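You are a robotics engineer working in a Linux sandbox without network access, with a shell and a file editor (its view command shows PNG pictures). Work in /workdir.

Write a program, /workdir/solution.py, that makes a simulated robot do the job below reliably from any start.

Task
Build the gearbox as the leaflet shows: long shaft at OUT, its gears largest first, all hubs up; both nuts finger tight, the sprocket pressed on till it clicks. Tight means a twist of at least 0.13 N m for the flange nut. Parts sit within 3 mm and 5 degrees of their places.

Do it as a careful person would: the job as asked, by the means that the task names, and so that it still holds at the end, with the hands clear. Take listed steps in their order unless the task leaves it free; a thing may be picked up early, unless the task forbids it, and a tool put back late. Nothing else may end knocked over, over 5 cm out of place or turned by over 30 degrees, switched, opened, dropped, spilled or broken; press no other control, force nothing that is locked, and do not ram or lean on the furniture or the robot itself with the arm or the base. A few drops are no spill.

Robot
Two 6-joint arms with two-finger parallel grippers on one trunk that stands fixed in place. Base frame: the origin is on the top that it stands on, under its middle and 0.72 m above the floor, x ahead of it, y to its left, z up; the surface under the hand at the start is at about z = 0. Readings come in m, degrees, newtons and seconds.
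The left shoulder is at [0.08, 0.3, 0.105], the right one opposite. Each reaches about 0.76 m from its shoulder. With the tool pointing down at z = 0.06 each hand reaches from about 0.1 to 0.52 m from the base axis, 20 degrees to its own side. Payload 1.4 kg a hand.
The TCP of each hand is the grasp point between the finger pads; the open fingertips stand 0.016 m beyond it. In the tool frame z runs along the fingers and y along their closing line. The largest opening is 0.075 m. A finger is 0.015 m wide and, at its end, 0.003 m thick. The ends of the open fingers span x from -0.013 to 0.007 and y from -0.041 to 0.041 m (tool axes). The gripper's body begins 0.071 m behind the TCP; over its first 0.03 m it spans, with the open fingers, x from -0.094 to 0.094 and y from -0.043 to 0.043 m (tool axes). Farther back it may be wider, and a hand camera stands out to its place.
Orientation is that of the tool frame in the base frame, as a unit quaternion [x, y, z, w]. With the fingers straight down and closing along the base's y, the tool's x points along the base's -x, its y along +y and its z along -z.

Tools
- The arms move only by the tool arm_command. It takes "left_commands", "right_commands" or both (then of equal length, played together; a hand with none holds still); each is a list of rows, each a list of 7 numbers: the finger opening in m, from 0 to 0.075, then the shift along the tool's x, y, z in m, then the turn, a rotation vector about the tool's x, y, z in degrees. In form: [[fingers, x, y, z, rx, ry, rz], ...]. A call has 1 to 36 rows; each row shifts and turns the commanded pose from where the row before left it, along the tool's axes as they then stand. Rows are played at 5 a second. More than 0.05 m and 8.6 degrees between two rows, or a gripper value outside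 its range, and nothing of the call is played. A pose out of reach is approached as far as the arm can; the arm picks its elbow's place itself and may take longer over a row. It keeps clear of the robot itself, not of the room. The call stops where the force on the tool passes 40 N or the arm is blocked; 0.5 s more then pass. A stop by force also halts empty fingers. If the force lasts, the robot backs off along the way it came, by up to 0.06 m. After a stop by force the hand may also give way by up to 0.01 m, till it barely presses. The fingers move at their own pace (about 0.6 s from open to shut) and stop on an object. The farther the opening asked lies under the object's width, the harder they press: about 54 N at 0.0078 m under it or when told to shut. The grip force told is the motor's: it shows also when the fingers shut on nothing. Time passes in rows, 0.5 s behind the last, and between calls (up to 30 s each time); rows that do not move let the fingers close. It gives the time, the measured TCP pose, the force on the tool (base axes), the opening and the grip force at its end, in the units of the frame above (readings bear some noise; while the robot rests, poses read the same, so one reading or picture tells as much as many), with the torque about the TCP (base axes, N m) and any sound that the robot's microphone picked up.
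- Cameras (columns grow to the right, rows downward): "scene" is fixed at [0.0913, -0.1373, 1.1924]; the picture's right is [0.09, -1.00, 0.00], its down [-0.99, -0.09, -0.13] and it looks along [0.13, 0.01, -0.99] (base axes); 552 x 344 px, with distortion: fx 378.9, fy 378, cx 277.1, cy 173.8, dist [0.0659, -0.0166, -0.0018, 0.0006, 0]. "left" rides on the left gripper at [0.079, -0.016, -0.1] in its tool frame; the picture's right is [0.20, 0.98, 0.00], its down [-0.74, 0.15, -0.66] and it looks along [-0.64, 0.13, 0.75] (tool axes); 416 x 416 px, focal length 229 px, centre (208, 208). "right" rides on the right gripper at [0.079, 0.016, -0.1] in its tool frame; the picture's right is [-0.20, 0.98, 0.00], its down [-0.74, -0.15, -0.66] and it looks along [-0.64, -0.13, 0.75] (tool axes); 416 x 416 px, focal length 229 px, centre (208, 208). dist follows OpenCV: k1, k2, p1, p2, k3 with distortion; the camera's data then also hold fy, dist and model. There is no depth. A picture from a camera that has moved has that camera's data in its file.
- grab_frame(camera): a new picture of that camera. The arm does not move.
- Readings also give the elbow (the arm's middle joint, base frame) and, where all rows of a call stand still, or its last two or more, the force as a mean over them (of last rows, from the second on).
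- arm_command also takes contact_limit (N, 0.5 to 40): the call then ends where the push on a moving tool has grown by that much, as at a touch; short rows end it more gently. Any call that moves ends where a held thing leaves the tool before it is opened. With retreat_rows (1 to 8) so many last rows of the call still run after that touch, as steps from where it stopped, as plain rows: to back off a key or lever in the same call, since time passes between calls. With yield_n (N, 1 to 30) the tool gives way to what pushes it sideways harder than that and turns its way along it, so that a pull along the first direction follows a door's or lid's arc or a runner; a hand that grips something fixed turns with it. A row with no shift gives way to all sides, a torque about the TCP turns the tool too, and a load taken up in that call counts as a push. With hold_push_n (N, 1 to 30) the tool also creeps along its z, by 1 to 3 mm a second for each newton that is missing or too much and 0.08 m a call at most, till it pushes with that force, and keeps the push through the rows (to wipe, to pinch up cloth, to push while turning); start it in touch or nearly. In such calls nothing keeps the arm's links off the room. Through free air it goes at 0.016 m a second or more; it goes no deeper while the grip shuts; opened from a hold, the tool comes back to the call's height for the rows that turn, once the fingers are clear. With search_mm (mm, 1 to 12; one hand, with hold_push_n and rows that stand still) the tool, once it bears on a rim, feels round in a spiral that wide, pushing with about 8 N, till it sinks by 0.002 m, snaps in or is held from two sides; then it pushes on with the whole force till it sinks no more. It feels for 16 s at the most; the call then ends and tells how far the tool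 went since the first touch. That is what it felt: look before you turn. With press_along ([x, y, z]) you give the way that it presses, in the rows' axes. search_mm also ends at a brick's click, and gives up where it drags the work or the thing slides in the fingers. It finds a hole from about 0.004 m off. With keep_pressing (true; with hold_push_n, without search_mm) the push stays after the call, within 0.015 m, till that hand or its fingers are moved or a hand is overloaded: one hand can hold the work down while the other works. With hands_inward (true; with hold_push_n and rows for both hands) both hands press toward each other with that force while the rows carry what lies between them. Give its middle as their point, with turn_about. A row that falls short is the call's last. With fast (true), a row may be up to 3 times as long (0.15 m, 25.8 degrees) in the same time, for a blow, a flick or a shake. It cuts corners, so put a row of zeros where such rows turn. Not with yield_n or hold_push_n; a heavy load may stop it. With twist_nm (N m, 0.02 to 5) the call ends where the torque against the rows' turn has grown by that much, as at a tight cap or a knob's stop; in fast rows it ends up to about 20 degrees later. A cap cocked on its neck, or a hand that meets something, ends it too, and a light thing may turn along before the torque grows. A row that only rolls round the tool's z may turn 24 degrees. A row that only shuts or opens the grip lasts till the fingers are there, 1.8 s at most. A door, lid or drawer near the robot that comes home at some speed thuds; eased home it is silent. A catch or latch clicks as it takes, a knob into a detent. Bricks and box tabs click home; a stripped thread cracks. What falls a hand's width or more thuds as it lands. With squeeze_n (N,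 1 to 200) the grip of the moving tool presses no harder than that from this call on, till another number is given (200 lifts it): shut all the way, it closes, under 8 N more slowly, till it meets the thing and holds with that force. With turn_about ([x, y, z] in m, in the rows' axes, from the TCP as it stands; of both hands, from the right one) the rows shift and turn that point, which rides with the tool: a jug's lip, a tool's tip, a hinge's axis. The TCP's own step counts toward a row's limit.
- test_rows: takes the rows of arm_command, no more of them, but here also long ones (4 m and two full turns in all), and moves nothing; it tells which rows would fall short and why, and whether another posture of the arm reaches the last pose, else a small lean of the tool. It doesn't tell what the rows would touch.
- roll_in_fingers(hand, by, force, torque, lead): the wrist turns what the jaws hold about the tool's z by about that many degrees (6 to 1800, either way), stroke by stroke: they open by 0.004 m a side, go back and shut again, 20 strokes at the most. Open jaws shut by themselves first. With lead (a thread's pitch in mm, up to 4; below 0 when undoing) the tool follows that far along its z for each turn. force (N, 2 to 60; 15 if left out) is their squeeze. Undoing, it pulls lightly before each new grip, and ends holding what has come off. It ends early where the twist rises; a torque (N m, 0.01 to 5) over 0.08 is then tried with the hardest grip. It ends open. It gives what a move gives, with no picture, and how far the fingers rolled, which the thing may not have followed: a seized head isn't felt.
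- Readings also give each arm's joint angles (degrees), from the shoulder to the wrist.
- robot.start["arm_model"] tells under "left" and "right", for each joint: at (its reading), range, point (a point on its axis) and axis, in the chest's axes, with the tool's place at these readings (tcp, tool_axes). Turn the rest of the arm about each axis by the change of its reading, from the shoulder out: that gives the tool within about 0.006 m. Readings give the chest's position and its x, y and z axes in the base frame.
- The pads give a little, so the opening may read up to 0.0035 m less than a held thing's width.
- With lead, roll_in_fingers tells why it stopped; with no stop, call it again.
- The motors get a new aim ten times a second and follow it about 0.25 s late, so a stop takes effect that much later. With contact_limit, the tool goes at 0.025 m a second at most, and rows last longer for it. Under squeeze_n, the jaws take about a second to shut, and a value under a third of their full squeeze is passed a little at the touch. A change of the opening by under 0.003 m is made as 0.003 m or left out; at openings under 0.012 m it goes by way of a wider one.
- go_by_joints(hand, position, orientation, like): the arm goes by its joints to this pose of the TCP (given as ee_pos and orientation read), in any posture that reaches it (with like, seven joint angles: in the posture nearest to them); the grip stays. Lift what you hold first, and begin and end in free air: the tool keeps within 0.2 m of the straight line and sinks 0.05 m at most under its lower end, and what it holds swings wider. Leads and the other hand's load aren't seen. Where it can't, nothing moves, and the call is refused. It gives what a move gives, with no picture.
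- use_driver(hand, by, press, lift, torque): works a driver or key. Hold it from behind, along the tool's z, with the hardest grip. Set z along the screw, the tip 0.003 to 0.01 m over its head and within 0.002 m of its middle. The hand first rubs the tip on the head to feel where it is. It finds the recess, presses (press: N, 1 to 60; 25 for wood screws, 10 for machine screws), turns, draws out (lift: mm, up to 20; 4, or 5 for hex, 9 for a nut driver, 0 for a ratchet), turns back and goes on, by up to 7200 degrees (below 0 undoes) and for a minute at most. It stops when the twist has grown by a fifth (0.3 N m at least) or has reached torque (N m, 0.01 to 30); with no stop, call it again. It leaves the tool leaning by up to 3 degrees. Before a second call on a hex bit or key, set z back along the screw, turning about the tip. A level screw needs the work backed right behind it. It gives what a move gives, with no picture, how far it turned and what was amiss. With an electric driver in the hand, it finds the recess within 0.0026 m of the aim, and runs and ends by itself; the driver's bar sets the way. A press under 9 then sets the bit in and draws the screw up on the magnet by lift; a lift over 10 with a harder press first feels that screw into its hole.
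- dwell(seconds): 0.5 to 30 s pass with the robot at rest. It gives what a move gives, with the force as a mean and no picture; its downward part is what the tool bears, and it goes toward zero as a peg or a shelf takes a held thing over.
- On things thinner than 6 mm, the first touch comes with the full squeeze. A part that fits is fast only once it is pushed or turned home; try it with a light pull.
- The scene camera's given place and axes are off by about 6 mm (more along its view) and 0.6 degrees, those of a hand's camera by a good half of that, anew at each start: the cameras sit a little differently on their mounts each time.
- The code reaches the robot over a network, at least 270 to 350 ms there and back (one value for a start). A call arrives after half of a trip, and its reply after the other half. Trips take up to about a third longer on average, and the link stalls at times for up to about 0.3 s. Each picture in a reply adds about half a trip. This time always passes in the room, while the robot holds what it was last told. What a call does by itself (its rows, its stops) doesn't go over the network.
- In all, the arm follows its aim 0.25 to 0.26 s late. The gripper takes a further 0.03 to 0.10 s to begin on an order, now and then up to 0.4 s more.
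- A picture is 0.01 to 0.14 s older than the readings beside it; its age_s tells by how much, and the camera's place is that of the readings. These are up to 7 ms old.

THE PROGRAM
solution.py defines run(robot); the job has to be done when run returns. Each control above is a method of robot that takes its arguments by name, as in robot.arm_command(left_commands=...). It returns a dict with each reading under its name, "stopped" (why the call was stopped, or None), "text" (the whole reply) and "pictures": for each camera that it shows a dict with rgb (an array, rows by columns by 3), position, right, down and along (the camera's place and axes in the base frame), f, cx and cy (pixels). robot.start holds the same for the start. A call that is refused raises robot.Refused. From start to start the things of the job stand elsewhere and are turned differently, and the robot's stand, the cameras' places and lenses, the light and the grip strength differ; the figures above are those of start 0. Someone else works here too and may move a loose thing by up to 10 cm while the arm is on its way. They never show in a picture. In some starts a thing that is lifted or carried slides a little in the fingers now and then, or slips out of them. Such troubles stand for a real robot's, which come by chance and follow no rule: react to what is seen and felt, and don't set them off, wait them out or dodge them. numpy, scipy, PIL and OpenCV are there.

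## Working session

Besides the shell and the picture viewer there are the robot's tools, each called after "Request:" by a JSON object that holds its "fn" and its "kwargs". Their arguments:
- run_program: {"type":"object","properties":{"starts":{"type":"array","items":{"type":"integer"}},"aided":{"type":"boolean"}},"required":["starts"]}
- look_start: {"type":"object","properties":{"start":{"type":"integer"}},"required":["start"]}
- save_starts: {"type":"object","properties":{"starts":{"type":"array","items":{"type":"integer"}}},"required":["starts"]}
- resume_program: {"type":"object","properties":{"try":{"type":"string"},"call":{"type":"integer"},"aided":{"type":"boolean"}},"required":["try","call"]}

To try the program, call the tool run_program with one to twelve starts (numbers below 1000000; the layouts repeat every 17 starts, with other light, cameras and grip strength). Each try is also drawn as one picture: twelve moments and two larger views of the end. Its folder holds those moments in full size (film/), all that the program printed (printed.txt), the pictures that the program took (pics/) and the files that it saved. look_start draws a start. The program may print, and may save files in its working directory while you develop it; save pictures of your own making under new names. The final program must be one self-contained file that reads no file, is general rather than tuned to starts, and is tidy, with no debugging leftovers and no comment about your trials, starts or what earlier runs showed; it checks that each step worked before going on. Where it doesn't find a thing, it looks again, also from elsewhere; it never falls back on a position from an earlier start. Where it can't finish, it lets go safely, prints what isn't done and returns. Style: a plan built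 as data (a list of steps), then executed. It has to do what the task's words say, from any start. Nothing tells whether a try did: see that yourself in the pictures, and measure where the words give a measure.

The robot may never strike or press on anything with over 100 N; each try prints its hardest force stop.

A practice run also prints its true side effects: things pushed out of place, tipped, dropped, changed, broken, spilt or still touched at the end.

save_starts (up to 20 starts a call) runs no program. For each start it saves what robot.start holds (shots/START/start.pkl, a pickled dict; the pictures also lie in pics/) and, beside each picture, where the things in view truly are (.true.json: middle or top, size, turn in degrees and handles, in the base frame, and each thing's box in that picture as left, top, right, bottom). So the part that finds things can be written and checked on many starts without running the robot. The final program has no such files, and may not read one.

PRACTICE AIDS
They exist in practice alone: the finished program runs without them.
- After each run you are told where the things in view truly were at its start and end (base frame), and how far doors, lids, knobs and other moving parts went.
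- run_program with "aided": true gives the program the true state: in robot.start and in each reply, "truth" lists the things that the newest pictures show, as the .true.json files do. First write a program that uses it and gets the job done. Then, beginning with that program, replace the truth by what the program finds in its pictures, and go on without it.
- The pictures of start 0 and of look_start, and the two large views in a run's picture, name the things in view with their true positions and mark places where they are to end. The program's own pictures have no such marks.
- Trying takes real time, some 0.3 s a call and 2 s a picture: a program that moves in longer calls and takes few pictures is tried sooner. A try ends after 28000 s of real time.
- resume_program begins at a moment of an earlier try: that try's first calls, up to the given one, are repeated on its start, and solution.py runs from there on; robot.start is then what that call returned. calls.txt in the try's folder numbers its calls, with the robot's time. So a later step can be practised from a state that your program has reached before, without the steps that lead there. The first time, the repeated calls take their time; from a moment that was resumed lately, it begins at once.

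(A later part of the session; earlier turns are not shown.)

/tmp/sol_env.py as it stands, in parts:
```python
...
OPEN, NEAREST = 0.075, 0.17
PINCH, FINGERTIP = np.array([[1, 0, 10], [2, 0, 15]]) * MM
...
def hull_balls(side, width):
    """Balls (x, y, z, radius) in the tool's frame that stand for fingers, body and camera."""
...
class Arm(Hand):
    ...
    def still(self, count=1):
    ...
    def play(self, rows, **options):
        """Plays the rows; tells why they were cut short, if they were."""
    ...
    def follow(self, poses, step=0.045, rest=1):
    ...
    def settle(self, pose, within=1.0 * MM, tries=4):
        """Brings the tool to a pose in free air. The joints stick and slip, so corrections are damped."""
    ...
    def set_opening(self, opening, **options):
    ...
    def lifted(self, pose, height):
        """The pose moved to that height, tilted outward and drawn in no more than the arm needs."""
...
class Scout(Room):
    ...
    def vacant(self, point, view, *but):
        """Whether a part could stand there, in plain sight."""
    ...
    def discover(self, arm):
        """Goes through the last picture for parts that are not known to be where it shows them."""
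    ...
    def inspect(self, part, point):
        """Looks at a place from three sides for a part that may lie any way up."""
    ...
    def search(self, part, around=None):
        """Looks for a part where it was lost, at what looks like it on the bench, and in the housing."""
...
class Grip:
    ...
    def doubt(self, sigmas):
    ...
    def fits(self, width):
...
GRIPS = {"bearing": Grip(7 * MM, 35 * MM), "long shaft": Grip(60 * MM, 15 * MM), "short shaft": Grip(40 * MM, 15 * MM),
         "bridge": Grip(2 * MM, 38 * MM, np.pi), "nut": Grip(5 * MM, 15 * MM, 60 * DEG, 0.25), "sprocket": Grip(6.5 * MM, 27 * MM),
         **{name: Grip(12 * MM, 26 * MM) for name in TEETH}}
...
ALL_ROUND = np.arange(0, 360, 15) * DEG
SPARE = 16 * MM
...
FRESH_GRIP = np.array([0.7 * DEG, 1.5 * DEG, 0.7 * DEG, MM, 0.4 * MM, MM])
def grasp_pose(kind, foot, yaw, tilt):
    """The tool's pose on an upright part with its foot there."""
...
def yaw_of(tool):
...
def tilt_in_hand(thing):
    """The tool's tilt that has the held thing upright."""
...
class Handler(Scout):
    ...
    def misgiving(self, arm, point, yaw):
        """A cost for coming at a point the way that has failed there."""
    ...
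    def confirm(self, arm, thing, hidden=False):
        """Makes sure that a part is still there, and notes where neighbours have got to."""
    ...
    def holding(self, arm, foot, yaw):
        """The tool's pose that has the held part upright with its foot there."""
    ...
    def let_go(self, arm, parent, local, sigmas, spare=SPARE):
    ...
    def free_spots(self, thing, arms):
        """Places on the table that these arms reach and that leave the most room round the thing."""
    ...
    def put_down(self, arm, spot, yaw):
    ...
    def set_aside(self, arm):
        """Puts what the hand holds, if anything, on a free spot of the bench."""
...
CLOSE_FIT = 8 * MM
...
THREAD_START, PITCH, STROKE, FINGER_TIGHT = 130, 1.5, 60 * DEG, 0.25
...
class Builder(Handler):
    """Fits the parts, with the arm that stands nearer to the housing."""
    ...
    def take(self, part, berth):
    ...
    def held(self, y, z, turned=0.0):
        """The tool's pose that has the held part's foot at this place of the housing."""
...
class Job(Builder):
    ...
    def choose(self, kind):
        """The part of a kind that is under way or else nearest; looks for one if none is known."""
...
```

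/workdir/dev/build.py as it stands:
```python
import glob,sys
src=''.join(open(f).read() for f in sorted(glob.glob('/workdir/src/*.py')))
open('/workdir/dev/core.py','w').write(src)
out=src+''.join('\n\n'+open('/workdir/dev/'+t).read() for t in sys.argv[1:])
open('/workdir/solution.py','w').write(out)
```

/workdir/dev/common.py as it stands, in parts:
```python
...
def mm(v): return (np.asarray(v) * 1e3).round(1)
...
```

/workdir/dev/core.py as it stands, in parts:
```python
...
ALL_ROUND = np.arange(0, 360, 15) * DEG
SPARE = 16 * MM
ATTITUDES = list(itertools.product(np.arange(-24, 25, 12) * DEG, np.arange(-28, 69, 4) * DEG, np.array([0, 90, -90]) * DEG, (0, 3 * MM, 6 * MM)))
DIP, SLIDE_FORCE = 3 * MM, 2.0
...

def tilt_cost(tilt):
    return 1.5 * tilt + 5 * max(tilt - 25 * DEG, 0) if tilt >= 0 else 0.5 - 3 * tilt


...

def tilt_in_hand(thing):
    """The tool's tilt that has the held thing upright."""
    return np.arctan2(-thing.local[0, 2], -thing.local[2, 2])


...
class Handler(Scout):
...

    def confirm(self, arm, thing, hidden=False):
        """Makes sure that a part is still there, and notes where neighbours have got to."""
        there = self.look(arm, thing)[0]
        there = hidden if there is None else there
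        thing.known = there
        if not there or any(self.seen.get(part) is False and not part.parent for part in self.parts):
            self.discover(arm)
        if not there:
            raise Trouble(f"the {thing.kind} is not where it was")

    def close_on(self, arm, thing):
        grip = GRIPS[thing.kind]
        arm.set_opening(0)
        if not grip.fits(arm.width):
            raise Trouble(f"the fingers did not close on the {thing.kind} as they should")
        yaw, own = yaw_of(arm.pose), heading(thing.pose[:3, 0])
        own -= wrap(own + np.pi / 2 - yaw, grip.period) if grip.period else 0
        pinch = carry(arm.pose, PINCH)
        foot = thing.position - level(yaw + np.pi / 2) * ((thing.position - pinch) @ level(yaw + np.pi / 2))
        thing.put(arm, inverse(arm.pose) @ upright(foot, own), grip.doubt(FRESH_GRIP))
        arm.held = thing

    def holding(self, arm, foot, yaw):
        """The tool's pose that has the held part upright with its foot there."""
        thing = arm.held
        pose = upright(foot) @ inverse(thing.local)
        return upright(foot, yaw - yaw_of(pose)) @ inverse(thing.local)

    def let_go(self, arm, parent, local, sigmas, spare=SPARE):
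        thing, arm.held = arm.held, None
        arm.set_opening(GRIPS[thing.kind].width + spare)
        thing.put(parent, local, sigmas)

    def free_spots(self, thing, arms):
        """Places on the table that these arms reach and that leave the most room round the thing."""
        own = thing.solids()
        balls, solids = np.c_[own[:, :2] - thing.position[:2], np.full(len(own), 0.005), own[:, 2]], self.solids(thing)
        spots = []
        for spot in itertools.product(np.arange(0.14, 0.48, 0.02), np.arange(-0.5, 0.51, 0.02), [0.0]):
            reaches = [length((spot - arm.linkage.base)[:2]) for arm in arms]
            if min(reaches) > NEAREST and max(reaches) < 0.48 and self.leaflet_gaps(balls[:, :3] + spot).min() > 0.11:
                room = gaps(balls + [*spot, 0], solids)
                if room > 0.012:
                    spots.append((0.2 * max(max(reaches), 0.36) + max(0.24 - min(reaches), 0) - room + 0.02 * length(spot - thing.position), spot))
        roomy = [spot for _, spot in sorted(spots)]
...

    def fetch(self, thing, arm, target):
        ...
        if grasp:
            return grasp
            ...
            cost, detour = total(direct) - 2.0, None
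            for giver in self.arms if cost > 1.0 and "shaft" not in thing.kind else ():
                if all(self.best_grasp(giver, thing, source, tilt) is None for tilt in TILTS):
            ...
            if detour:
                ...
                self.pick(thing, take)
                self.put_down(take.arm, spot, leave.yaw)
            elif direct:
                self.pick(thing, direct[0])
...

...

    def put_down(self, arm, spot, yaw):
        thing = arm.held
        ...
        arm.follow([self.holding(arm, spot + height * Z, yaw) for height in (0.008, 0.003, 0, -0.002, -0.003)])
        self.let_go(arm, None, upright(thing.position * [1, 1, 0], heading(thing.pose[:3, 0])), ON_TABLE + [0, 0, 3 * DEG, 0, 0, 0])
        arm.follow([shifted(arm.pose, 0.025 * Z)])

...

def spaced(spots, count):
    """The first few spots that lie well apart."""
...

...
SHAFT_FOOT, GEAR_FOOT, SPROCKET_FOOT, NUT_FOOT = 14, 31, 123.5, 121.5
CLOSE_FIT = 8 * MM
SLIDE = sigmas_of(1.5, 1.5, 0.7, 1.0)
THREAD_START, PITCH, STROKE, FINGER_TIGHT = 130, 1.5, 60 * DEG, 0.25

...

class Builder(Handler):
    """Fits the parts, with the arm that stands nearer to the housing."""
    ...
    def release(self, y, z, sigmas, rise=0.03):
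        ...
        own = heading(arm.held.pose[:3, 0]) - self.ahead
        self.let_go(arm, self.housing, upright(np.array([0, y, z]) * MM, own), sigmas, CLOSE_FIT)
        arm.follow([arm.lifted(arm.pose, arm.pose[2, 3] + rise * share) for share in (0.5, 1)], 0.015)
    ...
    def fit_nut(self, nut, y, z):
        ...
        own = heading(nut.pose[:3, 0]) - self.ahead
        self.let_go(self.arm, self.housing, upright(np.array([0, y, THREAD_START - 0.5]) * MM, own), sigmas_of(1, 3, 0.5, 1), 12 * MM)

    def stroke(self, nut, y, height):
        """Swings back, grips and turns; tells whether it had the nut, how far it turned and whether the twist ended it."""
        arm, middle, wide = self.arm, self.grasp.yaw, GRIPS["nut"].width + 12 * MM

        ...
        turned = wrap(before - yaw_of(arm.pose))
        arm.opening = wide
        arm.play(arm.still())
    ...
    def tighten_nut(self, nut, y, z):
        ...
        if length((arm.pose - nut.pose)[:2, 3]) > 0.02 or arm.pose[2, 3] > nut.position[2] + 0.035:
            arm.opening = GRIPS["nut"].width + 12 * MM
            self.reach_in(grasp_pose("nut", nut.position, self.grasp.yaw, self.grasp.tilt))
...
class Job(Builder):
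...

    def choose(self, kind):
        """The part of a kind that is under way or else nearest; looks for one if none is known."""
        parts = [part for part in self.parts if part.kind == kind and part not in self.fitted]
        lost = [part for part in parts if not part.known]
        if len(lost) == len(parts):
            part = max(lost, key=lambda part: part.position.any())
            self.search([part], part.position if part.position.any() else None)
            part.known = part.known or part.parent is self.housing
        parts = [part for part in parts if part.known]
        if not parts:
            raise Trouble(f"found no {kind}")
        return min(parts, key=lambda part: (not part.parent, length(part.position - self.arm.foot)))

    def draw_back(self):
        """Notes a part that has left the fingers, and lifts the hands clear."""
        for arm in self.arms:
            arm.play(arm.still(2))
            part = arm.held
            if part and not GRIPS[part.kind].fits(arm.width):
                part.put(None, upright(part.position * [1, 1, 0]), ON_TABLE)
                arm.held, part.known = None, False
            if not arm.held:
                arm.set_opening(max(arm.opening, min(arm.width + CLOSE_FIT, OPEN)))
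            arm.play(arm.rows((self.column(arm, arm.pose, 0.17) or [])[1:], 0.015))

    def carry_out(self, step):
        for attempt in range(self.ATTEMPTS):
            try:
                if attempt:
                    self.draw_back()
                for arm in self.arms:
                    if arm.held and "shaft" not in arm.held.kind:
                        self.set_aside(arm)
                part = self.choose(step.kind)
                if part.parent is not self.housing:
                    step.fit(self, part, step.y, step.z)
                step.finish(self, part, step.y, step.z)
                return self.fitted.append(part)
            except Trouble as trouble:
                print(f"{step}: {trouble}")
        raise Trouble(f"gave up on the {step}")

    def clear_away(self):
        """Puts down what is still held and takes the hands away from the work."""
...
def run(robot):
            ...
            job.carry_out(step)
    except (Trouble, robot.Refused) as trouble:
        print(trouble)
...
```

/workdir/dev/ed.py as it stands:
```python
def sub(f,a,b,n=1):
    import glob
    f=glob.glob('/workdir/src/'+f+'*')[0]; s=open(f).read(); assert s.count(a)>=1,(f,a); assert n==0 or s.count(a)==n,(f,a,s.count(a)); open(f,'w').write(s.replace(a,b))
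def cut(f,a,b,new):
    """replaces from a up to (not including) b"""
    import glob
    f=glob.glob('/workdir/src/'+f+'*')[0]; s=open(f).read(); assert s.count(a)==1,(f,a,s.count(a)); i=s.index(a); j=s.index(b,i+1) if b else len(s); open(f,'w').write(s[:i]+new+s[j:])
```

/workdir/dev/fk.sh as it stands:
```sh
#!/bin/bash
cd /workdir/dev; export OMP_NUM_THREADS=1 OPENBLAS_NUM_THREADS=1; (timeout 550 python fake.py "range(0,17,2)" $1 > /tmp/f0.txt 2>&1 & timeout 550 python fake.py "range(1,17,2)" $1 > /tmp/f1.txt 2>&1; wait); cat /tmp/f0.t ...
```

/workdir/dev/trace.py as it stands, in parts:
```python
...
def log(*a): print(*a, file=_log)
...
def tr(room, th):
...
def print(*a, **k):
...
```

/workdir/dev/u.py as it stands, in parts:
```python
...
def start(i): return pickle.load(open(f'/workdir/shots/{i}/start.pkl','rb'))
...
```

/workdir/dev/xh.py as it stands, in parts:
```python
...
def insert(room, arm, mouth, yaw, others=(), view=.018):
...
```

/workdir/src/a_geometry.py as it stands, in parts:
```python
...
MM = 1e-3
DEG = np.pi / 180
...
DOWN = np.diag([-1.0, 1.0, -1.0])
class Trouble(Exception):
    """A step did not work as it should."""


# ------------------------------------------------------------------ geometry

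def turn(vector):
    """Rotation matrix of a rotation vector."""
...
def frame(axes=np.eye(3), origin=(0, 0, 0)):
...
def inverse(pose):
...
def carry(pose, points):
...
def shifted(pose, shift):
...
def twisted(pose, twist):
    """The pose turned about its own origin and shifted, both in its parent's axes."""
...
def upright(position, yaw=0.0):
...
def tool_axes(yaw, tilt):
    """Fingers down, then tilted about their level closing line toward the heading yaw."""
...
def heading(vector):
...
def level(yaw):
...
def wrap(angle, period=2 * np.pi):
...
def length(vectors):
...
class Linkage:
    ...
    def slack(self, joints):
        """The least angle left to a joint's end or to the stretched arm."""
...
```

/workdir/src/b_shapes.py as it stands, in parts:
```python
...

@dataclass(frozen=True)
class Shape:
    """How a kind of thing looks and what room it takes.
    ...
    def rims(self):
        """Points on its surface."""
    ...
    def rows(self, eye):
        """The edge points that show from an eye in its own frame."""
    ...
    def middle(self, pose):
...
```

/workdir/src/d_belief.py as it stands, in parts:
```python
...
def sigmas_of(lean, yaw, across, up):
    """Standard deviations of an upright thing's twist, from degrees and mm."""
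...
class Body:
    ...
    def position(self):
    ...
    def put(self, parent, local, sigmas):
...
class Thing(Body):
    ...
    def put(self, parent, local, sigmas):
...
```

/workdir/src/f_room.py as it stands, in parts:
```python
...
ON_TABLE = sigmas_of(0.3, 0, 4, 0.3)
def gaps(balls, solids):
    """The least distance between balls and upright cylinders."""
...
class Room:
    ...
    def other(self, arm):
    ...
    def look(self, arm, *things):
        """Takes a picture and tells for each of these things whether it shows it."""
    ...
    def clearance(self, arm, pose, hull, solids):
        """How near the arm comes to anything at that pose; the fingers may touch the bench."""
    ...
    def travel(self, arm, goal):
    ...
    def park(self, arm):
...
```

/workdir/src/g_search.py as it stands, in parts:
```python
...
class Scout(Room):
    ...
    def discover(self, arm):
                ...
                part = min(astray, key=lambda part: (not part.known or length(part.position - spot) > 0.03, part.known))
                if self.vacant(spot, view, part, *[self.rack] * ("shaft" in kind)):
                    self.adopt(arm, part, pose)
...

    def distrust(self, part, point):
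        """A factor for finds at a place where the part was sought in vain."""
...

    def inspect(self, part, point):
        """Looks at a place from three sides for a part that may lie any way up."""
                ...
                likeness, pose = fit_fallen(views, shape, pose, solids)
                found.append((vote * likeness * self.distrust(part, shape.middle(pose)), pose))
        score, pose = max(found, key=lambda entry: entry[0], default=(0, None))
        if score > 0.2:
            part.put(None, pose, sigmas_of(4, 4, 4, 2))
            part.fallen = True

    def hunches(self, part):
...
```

```bash
cd /workdir && cat > src/h_rescue.py <<'EOF'


# -------------------------------------------------------------- fallen parts

WAY_OUT = (0.015, 0.035, 0.06)
WIDE_SPARE, HIGHEST_DROP = 24 * MM, 35 * MM


def hold_on(thing, spin, tilt):
    """The tool's pose in a part's own frame, and the part's width there: by its hub if that is in reach, else by its body."""
    (_, _, radius, foot, top), hub = thing.shape.solids[0], thing.shape.solids[-1]
    if hub[2] < radius and -50 * DEG < tilt < 95 * DEG:
        return grasp_pose(thing.kind, 0 * Z, spin, tilt), GRIPS[thing.kind].width
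    axes = tool_axes(spin, tilt)
    return frame(axes, max((foot + top) / 2, 3) * MM * Z - axes @ PINCH), 2 * radius * MM


def shortfall(pose, hull):
    """How far the hand must be raised to stay just clear of the bench."""
    return max(MM - (carry(pose, hull[:, :3])[:, 2] - 1.25 * hull[:, 3]).min(), 0)


def backed(pose, distance):
    return shifted(pose, -distance * pose[:3, 2])


class Rescuer(Handler):
    """Picks up a part that lies any way up and sets it down as nearly upright as the arm can turn it."""

    def room_behind(self, arm, pose, hull, solids):
        """The least clearance at a pose and on the way out from it, first along the fingers and then up."""
        poses = [pose] + [backed(pose, distance) for distance in WAY_OUT]
        column = min(map(arm.slack, poses)) > 2.5 * DEG and self.column(arm, poses[-1], 0.17)
        return min(self.clearance(arm, pose, hull, solids) for pose in poses + column[2::2]) if column else -np.inf

    def fallen_grasp(self, thing):
        """The arm, hold and opening that point the fingers most nearly toward the part's foot."""
        solids, options, best, least = self.solids(thing), [], None, np.inf
        for spin, tilt in itertools.product(ALL_ROUND, np.arange(-180, 180, 4) * DEG):
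            hold, width = hold_on(thing, spin, tilt)
            pose = thing.pose @ hold
            options += [(abs(tilt) + abs(pose[2, 1]) + self.misgiving(arm, thing.position, yaw_of(pose)) / 6 + 0.05 * (arm is not self.arm),
                         arm, hold, width) for arm in self.arms if pose[2, 2] < -0.55 and abs(pose[2, 1]) < 0.55]
        for cost, arm, hold, width in sorted(options, key=lambda option: option[0]):
            for spare in (WIDE_SPARE, CLOSE_FIT) if cost < least and arm.slack(thing.pose @ hold) > 0 else ():
                opening = min(width + spare, OPEN)
                hull = hull_balls(arm.side, opening)
                rise = shortfall(thing.pose @ hold, hull)
                gap = self.room_behind(arm, shifted(thing.pose @ hold, rise * Z), hull, solids) if rise < 5 * MM else -np.inf
                full = cost + 50 * rise + 0.3 * (spare < WIDE_SPARE) + 60 * max(4 * MM - gap, 0)
                if gap > -MM and full < least:
                    best, least = (arm, hold, opening), full
        return best

    def pick_fallen(self, thing):
        """Takes the part; gives the arm that holds it."""
        grasp = self.fallen_grasp(thing)
        if not grasp:
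            self.misplace(thing)
            raise Trouble(f"found no way to take the fallen {thing.kind}")
        arm, hold, opening = grasp

        def goal(distance=0.0):
            pose = thing.pose @ hold
            return backed(shifted(pose, shortfall(pose, hull_balls(arm.side, opening)) * Z), distance)

        self.park(self.other(arm))
        self.failures.append((arm, thing.position, yaw_of(goal())))
        arm.opening = opening
        self.travel(arm, goal(WAY_OUT[-1]))
        self.confirm(arm, thing, hidden=True)
        arm.settle(goal(0.03), 1.5 * MM, 2)
        self.confirm(arm, thing, hidden=True)
        arm.settle(goal(), 1.2 * MM, 5)
        self.shut_on(arm, thing, lambda width: width > EMPTY)
        self.failures.pop()
        seen = inverse(arm.pose) @ thing.pose
        axes = tool_axes(0, tilt_against(seen)).T
        thing.put(arm, frame(axes, thing.shape.middle(seen) * [1, 0, 1] - axes[:, 2] * thing.shape.tall / 2), sigmas_of(3, 3, 1.5, 1.5))
        return arm

    def landings(self, arm, hull):
        """Pitches of the held part with places and headings to let go of it at, the best first.

        A shaft must stand or lie; other parts topple onto their foot. A part that stays fallen points its foot outward.
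        """
        thing, options = arm.held, []
        shaft = "shaft" in thing.kind
        spots = self.free_spots(thing, [self.arm, arm]) + self.free_spots(thing, [arm]) * (arm is not self.arm)
        for pitch in np.arange(-180, 181, 90 if shaft else 4) * DEG:
            pose = self.pitched(thing, pitch)
            drop = shortfall(pose, hull)
            if pose[2, 2] < -0.2 and drop <= (0 if shaft else HIGHEST_DROP):
                options += [(abs(pitch) + 7 * drop + 0.01 * rank + 0.15 * np.sin(pitch) * np.cos(yaw - heading(spot - arm.foot)),
                             pitch, upright(spot + drop * Z, yaw)) for rank, spot in enumerate(spots) for yaw in ALL_ROUND]
        return [option[1:] for option in sorted(options, key=lambda option: option[0])]

    @staticmethod
    def pitched(thing, pitch):
        """The tool's pose that has the held part pitched so far, just touching the bench at the origin."""
        pose = frame(turn(pitch * Y))
        rest = thing.shape.middle(pose) * [1, 1, 0] + carry(pose, thing.shape.rims)[:, 2].min() * Z
        return shifted(pose, -rest) @ inverse(thing.local)

    def stand_up(self, thing):
        arm = self.pick_fallen(thing)
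        opening = min(arm.width + WIDE_SPARE, OPEN)
        hull, solids = hull_balls(arm.side, opening), self.solids(thing)
        for pitch, place in self.landings(arm, hull):
            pose = place @ self.pitched(thing, pitch)
            if (arm.slack(pose) > 4 * DEG and self.room_behind(arm, pose, hull, solids) > 4 * MM and self.column(arm, pose, 0.17)
                    and gaps(np.c_[carry(pose @ thing.local, thing.shape.rims), 0 * thing.shape.rims[:, 0]], solids) > 0.015):
                break
        else:
            arm.follow([shifted(arm.pose, MM * Z)])
            self.let_go(arm, None, thing.pose, sigmas_of(4, 4, 4, 2))
            raise Trouble(f"found no place to stand the {thing.kind} up")

        def goal(height):
            return shifted(place @ self.pitched(thing, pitch), height * Z)

        self.travel(arm, arm.lifted(goal(0), goal(0.02)[2, 3]))
        for _ in range(2):
            self.look(arm, thing)
            arm.settle(goal(0.008), 0.7 * MM, 3)
        arm.follow([goal(height) for height in (0.003, 0, -0.002)], rest=2)
        self.let_go(arm, None, upright(thing.shape.middle(thing.pose) * [1, 1, 0]), sigmas_of(0.3, 30, 5, 0.3), opening)
        thing.fallen, thing.known = False, abs(pitch) < 10 * DEG
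        arm.follow([backed(arm.pose, distance) for distance in WAY_OUT], 0.015)
EOF
cd dev && cat > /tmp/e1.py <<'EOF'
import sys; sys.path.insert(0,'/workdir/dev')
from ed import *
H='h_handling'
sub(H,'SPARE = 16 * MM\n','SPARE, CLOSE_FIT, EMPTY = 16 * MM, 8 * MM, 6 * MM\n')
sub('i_','CLOSE_FIT = 8 * MM\n','')
sub('i_','class Builder(Handler)','class Builder(Rescuer)')
cut(H,'def tilt_in_hand(thing):','@dataclass(frozen=True)\nclass Grasp','''def tilt_against(local):
    """The tool's tilt that has a thing upright, given the thing's pose in the tool's frame."""
    return np.arctan2(-local[0, 2], -local[2, 2])


''')
sub(H,'tilt_in_hand(thing)','tilt_against(thing.local)',0)
cut(H,'    def confirm(self','    def holding(','''    def confirm(self, arm, thing, hidden=False):
        """Makes sure that a part is still there, and notes where neighbours have got to."""
        believed, there = thing.position, self.look(arm, thing)[0]
        thing.known = there = hidden if there is None else there
        if not there or any(self.seen.get(part) is False and not part.parent for part in self.parts):
            self.discover(arm)
        if not thing.known:
            self.misplace(thing)
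        if not thing.known or not there and length(thing.position - believed) > 8 * MM:
            raise Trouble(f"the {thing.kind} is not where it was")

    def shut_on(self, arm, thing, fits):
        arm.set_opening(0)
        if not fits(arm.width):
            if thing.dropped:
                self.misplace(thing)
            raise Trouble(f"the fingers did not close on the {thing.kind} as they should")
        arm.held = thing

    def close_on(self, arm, thing):
        """Grips an upright part, which centres it between the fingers and turns its flats to them."""
        grip = GRIPS[thing.kind]
        self.shut_on(arm, thing, grip.fits)
        yaw, own = yaw_of(arm.pose), heading(thing.pose[:3, 0])
        own -= wrap(own + np.pi / 2 - yaw, grip.period) if grip.period else 0
        pinch = carry(arm.pose, PINCH)
        foot = thing.position - level(yaw + np.pi / 2) * ((thing.position - pinch) @ level(yaw + np.pi / 2))
        thing.put(arm, inverse(arm.pose) @ upright(foot, own), grip.doubt(FRESH_GRIP))

''')
cut(H,'    def let_go(self','    def free_spots','''    def let_go(self, arm, parent, local, sigmas, opening=None):
        thing, arm.held = arm.held, None
        arm.set_opening(opening or GRIPS[thing.kind].width + CLOSE_FIT)
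        thing.put(parent, local, sigmas)

''')
sub(H,'ON_TABLE + [0, 0, 3 * DEG, 0, 0, 0])','ON_TABLE + [0, 0, 3 * DEG, 0, 0, 0], arm.width + SPARE)')
sub('i_','own), sigmas, CLOSE_FIT)','own), sigmas)')
sub('i_','sigmas_of(1, 3, 0.5, 1), 12 * MM)','sigmas_of(1, 3, 0.5, 1), NUT_SWING)')
sub('i_','arm, middle, wide = self.arm, self.grasp.yaw, GRIPS["nut"].width + 12 * MM','arm, middle = self.arm, self.grasp.yaw')
sub('i_','arm.opening = wide','arm.opening = NUT_SWING')
sub('i_','arm.opening = GRIPS["nut"].width + 12 * MM','arm.opening = NUT_SWING')
sub('i_','THREAD_START, PITCH','NUT_SWING = GRIPS["nut"].width + 12 * MM\nTHREAD_START, PITCH')
sub(H,'''        own = thing.solids()
        balls, solids = np.c_[own[:, :2] - thing.position[:2], np.full(len(own), 0.005), own[:, 2]], self.solids(thing)
''','''        own, solids = np.array(thing.shape.solids) * MM, self.solids(thing)
        balls = np.c_[carry(upright(0.005 * Z, heading(thing.pose[:3, 0])), own[:, :3] * [1, 1, 0]), own[:, 2]]
''')
sub(H,'''if cost > 1.0 and "shaft" not in thing.kind else ():''','''if cost > 1.0 and not (direct and "shaft" in thing.kind) else ():''')
G='g_'
cut(G,'    def distrust(self','    def inspect(','''    def misplace(self, part):
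        """Notes that a part is not as it was believed to be."""
        part.known = False
        self.mistakes.append((part, part.pose))

    def distrust(self, part, pose):
        """A factor for a find that has proved wrong before, or that is the other shaft."""
        poses = [wrong for thing, wrong in self.mistakes if thing is part and part.dropped]
        poses += [other.pose for other in self.parts if other is not part and "shaft" in other.kind and "shaft" in part.kind]
        return 0.6 ** sum(length((wrong - pose)[:2, 3]) < 0.02 and wrong[:3, 2] @ pose[:3, 2] > 0.9 for wrong in poses)

''')
sub(G,'self.distrust(part, shape.middle(pose))','self.distrust(part, pose)')
sub(G,'''                if self.vacant(spot, view, part, *[self.rack] * ("shaft" in kind)):''','''                if self.vacant(spot, view, part, *[self.rack] * ("shaft" in kind)) and not (part.dropped and self.distrust(part, pose) < 1):''')
sub(G,'''            part.put(None, pose, sigmas_of(4, 4, 4, 2))
            part.fallen = True
''','''            if part.kind == "bearing" and pose[2, 2] < 0:
                pose = pose @ frame(DOWN, shape.tall * Z)
            part.put(None, pose, sigmas_of(4, 4, 4, 2))
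            part.fallen = part.leaning or "shaft" not in part.kind
''')
J='j_'
cut(J,'    def choose(self','    def clear_away','''    def choose(self, kind):
        """The part of a kind that is under way, has gone astray, or else is nearest."""
        def rank(part):
            astray = part.fallen or not part.known and part.position.any()
            return not part.parent, not astray, not part.known, length(part.position - self.arm.foot)

        return min((part for part in self.parts if part.kind == kind and part not in self.fitted), key=rank)

    def recover(self, part, step):
        """Finds a lost part and stands a fallen one up, unless it has fallen into its place."""
        searches = 0
        for _ in range(12):
            off = length((part.position - self.place(step.y, 0))[:2])
            if part.fallen and not part.leaning and off < (3.5 if part.known else 8) * MM:
                part.put(self.housing, inverse(self.housing.pose) @ part.pose, sigmas_of(2, 10, 1, 4))
                part.fallen = False
            elif not part.known and searches < 2:
                self.search(part, part.position if part.position.any() else None)
                searches = 0 if part.known else searches + 1
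            elif not part.known:
                raise Lost(f"found no {part.kind}")
            elif part.fallen:
                self.stand_up(part)
            else:
                return
        raise Trouble(f"the {part.kind} does not stay upright")

    def draw_back(self):
        """Notes a part that has left the fingers, and lifts the hands clear."""
        for arm in self.arms:
            arm.play(arm.still(2))
            part = arm.held
            if part and arm.width < EMPTY:
                part.put(None, part.pose, ON_TABLE)
                arm.held, part.known, part.dropped, part.fallen = None, False, True, True
            if not arm.held:
                arm.set_opening(max(arm.opening, min(arm.width + CLOSE_FIT, OPEN)))
            arm.play(arm.rows((self.column(arm, arm.pose, 0.17) or [])[1:], 0.015))

    def carry_out(self, step):
        for attempt in range(self.ATTEMPTS):
            try:
                if attempt:
                    self.draw_back()
                part = self.choose(step.kind)
                for arm in self.arms:
                    if arm.held and not arm.held.fallen and "shaft" not in arm.held.kind:
                        self.set_aside(arm)
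                self.recover(part, step)
                if part.parent is not self.housing:
                    step.fit(self, part, step.y, step.z)
                step.finish(self, part, step.y, step.z)
                return self.fitted.append(part)
            except Trouble as trouble:
                print(f"{step}: {trouble}")
        raise Lost(f"gave up on the {step}")

''')
sub(J,'except (Trouble, robot.Refused)','except (Trouble, Lost, robot.Refused)')
sub('a_','''    """A step did not work as it should."""
''','''    """A step did not work as it should."""


class Lost(Exception):
    """Trying again is of no use."""
''')
sub('h_rescue','''        arm = self.pick_fallen(thing)
''','''        arm = next((arm for arm in self.arms if arm.held is thing), None) or self.pick_fallen(thing)
''')
EOF
python /tmp/e1.py && cd .. && python dev/build.py && python -c "import solution" && grep -n "set_aside" src/*.py
```

```text
src/h_handling.py:211:        self.set_aside(arm)
src/h_handling.py:302:    def set_aside(self, arm):
src/j_plan.py:90:                        self.set_aside(arm)
src/j_plan.py:105:                self.set_aside(arm)
```

```bash
cd /workdir && cat > /tmp/e2.py <<'EOF'
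import sys; sys.path.insert(0,'/workdir/dev')
from ed import *
H='h_handling'; R='h_rescue'
cut(R,'WAY_OUT = ','def hold_on','\n')
cut(R,'def shortfall','class Rescuer','')
cut(R,'    def room_behind','    def fallen_grasp','')
cut(R,'\n    def landings',None,'')
sub(R,'''"""Picks up a part that lies any way up and sets it down as nearly upright as the arm can turn it."""''','''"""Picks up a part that lies any way up."""''')
sub(R,'''        """Takes the part; gives the arm that holds it."""\n''','')
sub(R,'''sigmas_of(3, 3, 1.5, 1.5))
        return arm
''','''sigmas_of(3, 3, 1.5, 1.5))
''')
sub(H,'SPARE, CLOSE_FIT, EMPTY = 16 * MM, 8 * MM, 6 * MM\n','''WIDE_SPARE, SPARE, CLOSE_FIT, EMPTY = np.array([24, 16, 8, 6]) * MM
WAY_OUT, HIGHEST_DROP = (0.015, 0.035, 0.06), 0.035
''')
sub(H,'def tilt_cost(tilt):','''def shortfall(pose, hull):
    """How far the hand must be raised to stay just clear of the bench."""
    return max(MM - (carry(pose, hull[:, :3])[:, 2] - 1.25 * hull[:, 3]).min(), 0)


def backed(pose, distance):
    return shifted(pose, -distance * pose[:3, 2])


def tilt_cost(tilt):''')
cut(H,'    def holding(self','    def let_go','''    def holding(self, arm, foot, yaw):
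        """The tool's pose that has the held part upright with its foot there."""
        pose = inverse(arm.held.local)
        return upright(foot, yaw - yaw_of(pose)) @ pose

    def pitched(self, arm, pitch):
        """The tool's pose that has the held part pitched about the closing line, just touching the bench at the origin."""
        pose, shape = frame(turn(pitch * Y)) @ self.holding(arm, 0 * Z, 0), arm.held.shape
        part = pose @ arm.held.local
        return shifted(pose, -shape.middle(part) * [1, 1, 0] - carry(part, shape.rims)[:, 2].min() * Z)

''')
sub(H,'''                self.put_down(take.arm, spot, leave.yaw)
''','''                self.put_down(take.arm, upright(spot, leave.yaw))
                take.arm.follow([shifted(take.arm.pose, 0.025 * Z)])
''')
cut(H,'    def put_down(self','def spaced','''    def put_down(self, arm, place, pitch=0.0, spare=SPARE):
        """Sets the held part on the bench; one that is not upright there has to be found again."""
        thing = arm.held

        def goal(height):
            return shifted(place @ self.pitched(arm, pitch), height * Z)

        self.travel(arm, arm.lifted(goal(0), goal(0.02)[2, 3]))
        for _ in range(1 + ("shaft" in thing.kind)):
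            self.look(arm, thing)
            arm.settle(goal(0.008), MM, 2)
        arm.follow([goal(height) for height in (0.003, 0, -0.002, -0.003)])
        rest = upright(thing.shape.middle(thing.pose) * [1, 1, 0], heading(thing.pose[:3, 0]))
        self.let_go(arm, None, rest, sigmas_of(0.3, 30 if thing.fallen else 3, 4, 0.3), arm.width + spare)
        thing.fallen, thing.known = False, abs(pitch) < 10 * DEG

    def room_behind(self, arm, pose, hull, solids):
        """The least clearance at a pose and on the way out from it, first along the fingers and then up."""
        poses = [pose] + [backed(pose, distance) for distance in WAY_OUT]
        column = min(map(arm.slack, poses)) > 2.5 * DEG and self.column(arm, poses[-1], 0.17)
        return min(self.clearance(arm, pose, hull, solids) for pose in poses + column[2::2]) if column else -np.inf

    def landings(self, arm, hull):
        """Places to let go of the held part at, each with the part's pitch there; the most upright come first.

        A shaft must stand or lie, while other parts topple onto their foot. A part that stays down points its foot outward.
        """
        thing, options = arm.held, []
        shaft = "shaft" in thing.kind
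        spots = self.free_spots(thing, [self.arm, arm]) + (self.free_spots(thing, [arm]) if arm is not self.arm else [])
        for pitch in np.arange(-180, 181, 90 if shaft else 4) * DEG:
            pose = self.pitched(arm, pitch)
            drop = shortfall(pose, hull)
            if pose[2, 2] < -0.2 and drop <= (0 if shaft and not pitch else HIGHEST_DROP):
                for (rank, spot), yaw in itertools.product(enumerate(spots), ALL_ROUND):
                    aside = wrap(yaw - heading(spot - arm.foot))
                    cost = abs(pitch) + 7 * drop + 0.01 * rank + 0.02 * abs(aside) + 0.15 * np.sin(pitch) * np.cos(aside)
                    options.append((cost, upright(spot + drop * Z, yaw), pitch))
        return [option[1:] for option in sorted(options, key=lambda option: option[0])]

    def set_aside(self, arm):
        """Puts what the hand holds, if anything, on a free spot of the bench, as nearly upright as the arm can turn it."""
        thing = arm.held
        if not thing:
            return
        hull, solids = hull_balls(arm.side, min(arm.width + WIDE_SPARE, OPEN)), self.solids(thing)
        body, poses = np.c_[carry(thing.local, thing.shape.rims), np.full(len(thing.shape.rims), 0.011)], {}
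        for place, pitch in self.landings(arm, hull):
            pose = place @ poses.setdefault(pitch, self.pitched(arm, pitch))
            if (arm.slack(pose) > 4 * DEG and self.column(arm, pose, 0.17)
                    and self.room_behind(arm, pose, np.vstack([hull, body]), solids) > 4 * MM):
                self.put_down(arm, place, pitch, WIDE_SPARE)
                return arm.follow([backed(arm.pose, distance) for distance in WAY_OUT], 0.015)
        raise Trouble(f"found no place to put the {thing.kind} down")


''')
sub(H,'''        body, poses = np.c_[carry(thing.local, thing.shape.rims), np.full(len(thing.shape.rims), 0.011)], {}
        for place, pitch in self.landings(arm, hull):
            pose = place @ poses.setdefault(pitch, self.pitched(arm, pitch))
''','''        body = np.c_[carry(thing.local, thing.shape.rims), np.full(len(thing.shape.rims), 0.011)]
        for place, pitch, pose in self.landings(arm, hull):
''')
sub(H,'''                    options.append((cost, upright(spot + drop * Z, yaw), pitch))''','''                    place = upright(spot + drop * Z, yaw)
                    options.append((cost, place, pitch, place @ pose))''')
sub(H,'''each with the part's pitch there; the most upright come first.''','''with its pitch and the tool's pose there; the most upright come first.''')
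J='j_'
sub(J,'''            elif part.fallen:
                self.stand_up(part)
''','''            elif part.fallen:
                self.set_aside(self.pick_fallen(part))
''')
sub(R,'''sigmas_of(3, 3, 1.5, 1.5))
''','''sigmas_of(3, 3, 1.5, 1.5))
        return arm
''')
sub(R,'''    def pick_fallen(self, thing):
''','''    def pick_fallen(self, thing):
        """Takes the part; gives the arm that holds it."""
''')
sub(J,'''                part = self.choose(step.kind)
                for arm in self.arms:
                    if arm.held and not arm.held.fallen and "shaft" not in arm.held.kind:
                        self.set_aside(arm)
''','''                for arm in self.arms:
                    if arm.held and (arm.held.fallen or arm is not self.arm or "shaft" not in arm.held.kind):
                        self.set_aside(arm)
                part = self.choose(step.kind)
''')
EOF
python /tmp/e2.py && python dev/build.py && python -c "import solution" && cat src/h_rescue.py && sed -i 's/traced(Handler, .put_down., .*/traced(Handler, "put_down", lambda s, r, arm, place, pitch=0, *a: f"{mm(place[:3, 3])} yaw {heading(place[:3, 0]) \/ DEG:.0f} pitch {pitch \/ DEG:.0f} tilt {np.arccos(min(1, -arm.pose[2, 2])) \/ DEG:.0f}")\ntraced(Rescuer, "pick_fallen", lambda s, r, th: f"{r.side} {th.kind} w {mm(r.width)} lean {lean_of(th.pose) \/ DEG:.0f} alpha {tilt_against(th.local) \/ DEG:.0f} at {mm(th.shape.middle(th.pose))} {tr(s, th)}")\ntraced(Scout, "inspect", lambda s, r, th, p: f"{th.kind} at {mm(p)} -> {th.known} fallen {th.fallen} lean {lean_of(th.pose) \/ DEG:.0f} {mm(th.shape.middle(th.pose))} {tr(s, th)}")/' dev/trace.py && grep -n "put_down\|pick_fallen" dev/trace.py
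```

```text
# -------------------------------------------------------------- fallen parts


def hold_on(thing, spin, tilt):
    """The tool's pose in a part's own frame, and the part's width there: by its hub if that is in reach, else by its body."""
    (_, _, radius, foot, top), hub = thing.shape.solids[0], thing.shape.solids[-1]
    if hub[2] < radius and -50 * DEG < tilt < 95 * DEG:
        return grasp_pose(thing.kind, 0 * Z, spin, tilt), GRIPS[thing.kind].width
    axes = tool_axes(spin, tilt)
    return frame(axes, max((foot + top) / 2, 3) * MM * Z - axes @ PINCH), 2 * radius * MM


class Rescuer(Handler):
    """Picks up a part that lies any way up."""

    def fallen_grasp(self, thing):
        """The arm, hold and opening that point the fingers most nearly toward the part's foot."""
        solids, options, best, least = self.solids(thing), [], None, np.inf
        for spin, tilt in itertools.product(ALL_ROUND, np.arange(-180, 180, 4) * DEG):
            hold, width = hold_on(thing, spin, tilt)
            pose = thing.pose @ hold
            options += [(abs(tilt) + abs(pose[2, 1]) + self.misgiving(arm, thing.position, yaw_of(pose)) / 6 + 0.05 * (arm is not self.arm),
                         arm, hold, width) for arm in self.arms if pose[2, 2] < -0.55 and abs(pose[2, 1]) < 0.55]
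        for cost, arm, hold, width in sorted(options, key=lambda option: option[0]):
            for spare in (WIDE_SPARE, CLOSE_FIT) if cost < least and arm.slack(thing.pose @ hold) > 0 else ():
                opening = min(width + spare, OPEN)
                hull = hull_balls(arm.side, opening)
                rise = shortfall(thing.pose @ hold, hull)
                gap = self.room_behind(arm, shifted(thing.pose @ hold, rise * Z), hull, solids) if rise < 5 * MM else -np.inf
                full = cost + 50 * rise + 0.3 * (spare < WIDE_SPARE) + 60 * max(4 * MM - gap, 0)
                if gap > -MM and full < least:
                    best, least = (arm, hold, opening), full
        return best

    def pick_fallen(self, thing):
        """Takes the part; gives the arm that holds it."""
        grasp = self.fallen_grasp(thing)
        if not grasp:
            self.misplace(thing)
            raise Trouble(f"found no way to take the fallen {thing.kind}")
        arm, hold, opening = grasp

        def goal(distance=0.0):
            pose = thing.pose @ hold
            return backed(shifted(pose, shortfall(pose, hull_balls(arm.side, opening)) * Z), distance)

        self.park(self.other(arm))
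        self.failures.append((arm, thing.position, yaw_of(goal())))
        arm.opening = opening
        self.travel(arm, goal(WAY_OUT[-1]))
        self.confirm(arm, thing, hidden=True)
        arm.settle(goal(0.03), 1.5 * MM, 2)
        self.confirm(arm, thing, hidden=True)
        arm.settle(goal(), 1.2 * MM, 5)
        self.shut_on(arm, thing, lambda width: width > EMPTY)
        self.failures.pop()
        seen = inverse(arm.pose) @ thing.pose
        axes = tool_axes(0, tilt_against(seen)).T
        thing.put(arm, frame(axes, thing.shape.middle(seen) * [1, 0, 1] - axes[:, 2] * thing.shape.tall / 2), sigmas_of(3, 3, 1.5, 1.5))
        return arm
21:traced(Handler, "put_down", lambda s, r, arm, place, pitch=0, *a: f"{mm(place[:3, 3])} yaw {heading(place[:3, 0]) / DEG:.0f} pitch {pitch / DEG:.0f} tilt {np.arccos(min(1, -arm.pose[2, 2])) / DEG:.0f}")
22:traced(Rescuer, "pick_fallen", lambda s, r, th: f"{r.side} {th.kind} w {mm(r.width)} lean {lean_of(th.pose) / DEG:.0f} alpha {tilt_against(th.local) / DEG:.0f} at {mm(th.shape.middle(th.pose))} {tr(s, th)}")
```

```bash
cd /workdir && python - <<'EOF'
import sys; sys.path.insert(0,'/workdir/dev')
from ed import *
sub('g_','''            part.fallen = part.leaning or "shaft" not in part.kind
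''','''            part.dropped, part.fallen = True, part.leaning or "shaft" not in part.kind
''')
EOF
cat > dev/x14.py <<'EOF'
# ---- injected drops during the real plan
RNG = None; DONE = set(); STOP_AFTER = 16
_take = Builder.take
def modes(job):
    global RNG, MODES
    if RNG is None:
        RNG = np.random.default_rng(int(job.robot.start['left_ee_pos'][0] * 1e5))
        MODES = {k: RNG.choice(['edge', 'flip', 'in']) for k in RNG.choice([0, 1, 4, 5, 6, 7, 8, 9, 10, 11, 13, 14, 15], 4, replace=False)}
        MODES[2] = 'plain'; MODES[3] = RNG.choice(['plain', 'plain', 'in'])
    return MODES
def take2(job, part, berth):
    _take(job, part, berth); k = len(job.fitted); mode = modes(job).get(k); arm = job.arm; rng = RNG
    if not mode or k in DONE: return
    DONE.add(k); spot = part.position * [1, 1, 0]; goal = None
    if mode == 'plain': goal = arm.lifted(arm.pose, arm.pose[2, 3] + .07); goal = twisted(goal, np.r_[rng.normal(0, 4, 2) * DEG, 0, rng.normal(0, .006, 2), 0])
    elif mode == 'in':
        spot = job.place(rng.uniform(-40, 40), 0) + rng.uniform(-.045, .03) * level(job.ahead); goal = arm.lifted(frame(tool_axes(job.ahead, .2), spot), .17 + .04 * ('shaft' in part.kind))
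    else:
        want = job.grasp.tilt - (rng.uniform(85, 95) if mode == 'edge' else rng.uniform(115, 130)) * DEG
        for s, h, dy in itertools.product([spot] + job.free_spots(part, [arm]), (.035, .05, .07, .09, .11), (90, -90, 70, -70)):
            p = frame(tool_axes(heading(s - arm.foot) + dy * DEG, want), s + h * Z)
            if arm.slack(p) > 3 * DEG and job.clearance(arm, p, job.hull(arm), job.solids(part)) > .006 and job.column(arm, p, .19): goal, spot = p, s; break
    if goal is None: goal = arm.lifted(arm.pose, .1)
    if mode == 'plain': arm.follow(job.column(arm, arm.pose, goal[2, 3])[1:] + [goal])
    else: job.travel(arm, goal)
    arm.set_opening(OPEN); arm.play(arm.still(4)); arm.set_opening(0); job.robot.grab_frame(camera='scene')
    log('DROP', part.kind, mode, mm(spot), tr(job, part))
    raise Trouble('injected drop')
Builder.take = take2
EOF
python dev/build.py common.py trace.py x14.py && cd dev && ./fk.sh 1
```

```text
0 100 t=508 cpu=35 r0 l-25+r0 r-30 r-25 r-5 r-25 r-20 r-10 r-5 r-10 r-5 r-10 r0(11) r-15 r-20 r-20
2 102 t=569 cpu=73 l0 <l [653. 410.]>[595. 465.] [-12.  32. -90.   0.]>+l-30 l-10 l-10 l-10 l-30 l-10 l-15 l6(-5)+l-10 r0+l-15 l-10 l-20 l-10 l-15 r-5+l-15 l-25
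4 104 t=520 cpu=44 l0(17) l0 l0 l-10 l-5 l-35 l-10 l-15(15) l-10 l-20 l-10 l-10 l-5 l-15 l-25 r0+l-15
6 106 t=574 cpu=102 l-40 <l [676. 404.]>[619. 460.] [-24.  36. -90.   0.]>+l-30+l0 l0 l-10 l30(-7)+l-10 l-25 l-10 l-15 l-10 r0+l-15 l-10 l-15 l-5 l-15 l-15 l-15
8 108 t=517 cpu=50 l-5 l-5 l-10 l-15 l-10 l-25 l-10 l-15(14) l-10 l-15 l-10 l0+l-15 l-10 l-15 l-25 r-15+l-15
10 110 t=610 cpu=40 l0 l-35+l0 l0 l-10 l-10 l-25 l-10 l-15 l-10 r-5+l-15 l-10 l-25 l-5 l-15 r-30+l-15 r0+l-15
12 112 t=576 cpu=62 l0 l0 l0 l-5 l0(9) l-35(17) r0+l-5 l-25(10) l0 r0+l-10 l-5 l-20 l0(11) l-25 l-15 r0+l-10
14 114 t=483 cpu=60 l-5 l-35 l12 l-20 l-5 l-45 l-10 l-10 l-5 l-10(15) l-5 l-10 l0 l-20(10) l-15(19) l-5
16 116 t=536 cpu=30 l-40+r0 l0+r0 r-25 r-20 r-10 r-25 r-10 r-10 r-5 r-15 r-5 r-10 r0 r-15 r-15 r-10
1 101 t=546 cpu=43 r-5 l-5+r0 r-30 r-25 r-5 r-25 r-10 r-10 r-10 r-10 r-5 r-10 r0 r6+r-15 r-20+r-15 r-10
3 103 t=511 cpu=21 l0 l0 l0 l-5 l-10 l-35(10) l-10 l-15 l-10(18) l-25 l-10 l-15 l-5 l-25 l-25(5) r0+l-15
5 105 t=563 cpu=67 l30+l-5 l-30+l0 l0 l-10 l-10(17) l-35(19) l-10 l-15 l-10 l-30 l-5 l-30 l-30 l-15 l-20 r0+l-15
7 107 t=554 cpu=87 l-20+r0 l0+r0 r-25 r-20 r-10 r-25 r-10 r-10 r-10 r-15 r-10 r-25 r0 r30(-8)+r-15 r-20 r-15
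9 109 t=550 cpu=76 l-40+l0 <l [823. 235.]>[672. 366.] [-24.  64.  90.   0.]>+l-40 l-40 l-30 l-15 l-25(10) l-15 l-15 l-15 l-20 l-15 l-15 l-20 l-15 l-15 r0+l-15
11 111 t=590 cpu=34 l0 l0 l0 l-5 l-10 l-35(14) l-10 l-15 l0(0)+l-10 r0+l-15 l-5 l-15 l-20 l-15 r0+l-15 r-35+l-15
13 113 t=514 cpu=55 r0 l-30+r0 r0 r-5 r0(18) r-25 r0 r-10 r-5(18) r-35 r-5 r-15 r0 r-15 r-30+r-15 r-10
15 115 t=549 cpu=52 l0 l0 l0 l-5 l0 l-40(3) l0 l-10 l0 l-10 l-5 l-20 l0 l-15 r0+l-15 r0+l-10
```

Request:
{"fn": "run_program", "kwargs": {"starts": [8,1], "aided": true}}

```text
start 8: the program ran to its end; ended at 2154 s after 926 calls; force stops 0; side effects: none; picture: runs/024_start8/film.png
truly, at the start (base frame, m): ball bearing middle [0.516, 0.235, 0.006], turned -165.0 degrees; short input shaft middle [0.51, 0.388, 0.059], turned -90.0 degrees; ball bearing middle [0.404, 0.345, 0.006], turned -112.0 degrees; long output shaft middle [0.51, 0.332, 0.07], turned -90.0 degrees; small red-hubbed gear middle [0.225, 0.36, 0.01], turned -116.0 degrees; large red-hubbed gear middle [0.284, -0.083, 0.01], turned -109.0 degrees; small yellow-hubbed gear middle [0.351, 0.458, 0.01], turned -151.0 degrees; large yellow-hubbed gear middle [0.118, 0.013, 0.01], turned 79.0 degrees; large blue-hubbed gear middle [0.232, 0.447, 0.01], turned 46.0 degrees; small blue-hubbed gear middle [0.39, -0.068, 0.01], turned -39.0 degrees; large green-hubbed gear middle [0.306, 0.308, 0.01], turned -87.0 degrees; small green-hubbed gear middle [0.379, 0.014, 0.01], turned 134.0 degrees; bearing bridge middle [0.25, 0.132, 0.006], turned 82.0 degrees; flange nut middle [0.512, 0.111, 0.006], turned -123.0 degrees; flange nut middle [0.559, 0.127, 0.006], turned 4.0 degrees; drive sprocket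 middle [0.555, -0.238, 0.008], turned 158.0 degrees
truly, at the end (base frame, m): ball bearing middle [0.395, 0.185, 0.022], turned -134.0 degrees; short input shaft middle [0.395, 0.185, 0.067], turned 150.0 degrees; long output shaft middle [0.395, 0.135, 0.078], turned 14.0 degrees; small red-hubbed gear middle [0.395, 0.185, 0.041], turned -138.0 degrees; large red-hubbed gear middle [0.395, 0.135, 0.041], turned -58.0 degrees; small yellow-hubbed gear middle [0.395, 0.185, 0.06], turned -141.0 degrees; large yellow-hubbed gear middle [0.395, 0.135, 0.06], turned 161.0 degrees; large blue-hubbed gear middle [0.395, 0.185, 0.079], turned 36.0 degrees; small blue-hubbed gear middle [0.395, 0.135, 0.079], turned -28.0 degrees; large green-hubbed gear middle [0.395, 0.185, 0.098], turned -138.0 degrees; small green-hubbed gear middle [0.394, 0.135, 0.098], turned -178.0 degrees; bearing bridge middle [0.395, 0.16, 0.115], turned 90.0 degrees; flange nut middle [0.395, 0.248, 0.127], turned -116.0 degrees; flange nut middle [0.395, 0.072, 0.127], turned -81.0 degrees; drive sprocket middle [0.395, 0.135, 0.131], turned -124.0 degrees; clogged filter element middle [0.365, -0.805, 0.038], turned -90.0 degrees
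bearing on the IN side: injected drop
short shaft on the IN side: injected drop
short shaft on the IN side: the fingers did not close on the short shaft as they should
long shaft on the OUT side: injected drop
large red gear on the OUT side: the left arm was stopped: stopped in row 4 (left hand): the held thing left the tool; the commanded pose is now the me
small yellow gear on the IN side: injected drop
large blue gear on the IN side: injected drop
bridge: the left arm was stopped: stopped in row 7 (left hand): the held thing left the tool; the commanded pose is now the measured one
nut on the IN side: injected drop
The gearbox is built.

start 1: the program ran to its end; ended at 976 s after 395 calls; force stops 0; side effects: none; picture: runs/024_start1/film.png
truly, at the start (base frame, m): ball bearing middle [0.493, 0.189, 0.006], turned -162.0 degrees; short input shaft middle [0.51, -0.012, 0.059], turned -90.0 degrees; ball bearing middle [0.519, -0.181, 0.006], turned 48.0 degrees; long output shaft middle [0.51, -0.068, 0.07], turned -90.0 degrees; small red-hubbed gear middle [0.175, -0.01, 0.01], turned 73.0 degrees; large red-hubbed gear middle [0.341, -0.628, 0.01], turned -23.0 degrees; small yellow-hubbed gear middle [0.393, 0.052, 0.01], turned -96.0 degrees; large yellow-hubbed gear middle [0.257, -0.534, 0.01], turned 89.0 degrees; large blue-hubbed gear middle [0.309, 0.111, 0.01], turned 17.0 degrees; small blue-hubbed gear middle [0.357, -0.54, 0.01], turned 82.0 degrees; large green-hubbed gear middle [0.311, -0.088, 0.01], turned -148.0 degrees; small green-hubbed gear middle [0.424, -0.461, 0.01], turned -119.0 degrees; bearing bridge middle [0.279, -0.306, 0.006], turned 102.0 degrees; flange nut middle [0.482, -0.261, 0.006],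 turned 174.0 degrees; flange nut middle [0.407, -0.38, 0.006], turned -158.0 degrees; drive sprocket middle [0.492, -0.382, 0.008], turned -9.0 degrees
truly, at the end (base frame, m): ball bearing middle [0.395, -0.215, 0.022], turned -164.0 degrees; short input shaft middle [0.395, -0.215, 0.067], turned 3.0 degrees; ball bearing middle [0.395, -0.265, 0.022], turned 67.0 degrees; long output shaft middle [0.2, -0.089, 0.01], turned 58.0 degrees; small red-hubbed gear middle [0.175, -0.01, 0.01], turned 73.0 degrees; large red-hubbed gear middle [0.341, -0.628, 0.01], turned -23.0 degrees; small yellow-hubbed gear middle [0.393, 0.052, 0.01], turned -96.0 degrees; large yellow-hubbed gear middle [0.257, -0.534, 0.01], turned 89.0 degrees; large blue-hubbed gear middle [0.309, 0.111, 0.01], turned 17.0 degrees; small blue-hubbed gear middle [0.357, -0.54, 0.01], turned 82.0 degrees; large green-hubbed gear middle [0.311, -0.088, 0.01], turned -148.0 degrees; small green-hubbed gear middle [0.424, -0.461, 0.01], turned -119.0 degrees; bearing bridge middle [0.278, -0.307, 0.006], turned 103.0 degrees; flange nut middle [0.482, -0.261, 0.006], turned 174.0 degrees; flange nut middle [0.407, -0.38, 0.006], turned -158.0 degrees; drive sprocket middle [0.492, -0.382, 0.008], turned -9.0 degrees
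bearing on the OUT side: the bearing is not where it was
bearing on the IN side: injected drop
short shaft on the IN side: injected drop
long shaft on the OUT side: injected drop
long shaft on the OUT side: the long shaft is not in the fingers as it was taken
long shaft on the OUT side: the right arm was stopped: stopped in row 5 (right hand): the arm was blocked; the commanded pose is now the measured one
long shaft on the OUT side: the long shaft is not at its place
long shaft on the OUT side: the right arm was stopped: right hand out of reach, approached as far as the arm can
long shaft on the OUT side: the long shaft is not where it was
long shaft on the OUT side: the right arm was stopped: right hand out of reach, approached as far as the arm can
long shaft on the OUT side: the right arm was stopped: right hand out of reach, approached as far as the arm can
gave up on the long shaft on the OUT side
Not done: long shaft on the OUT side, small red gear on the IN side, large red gear on the OUT side, small yellow gear on the IN side, large yellow ge
```

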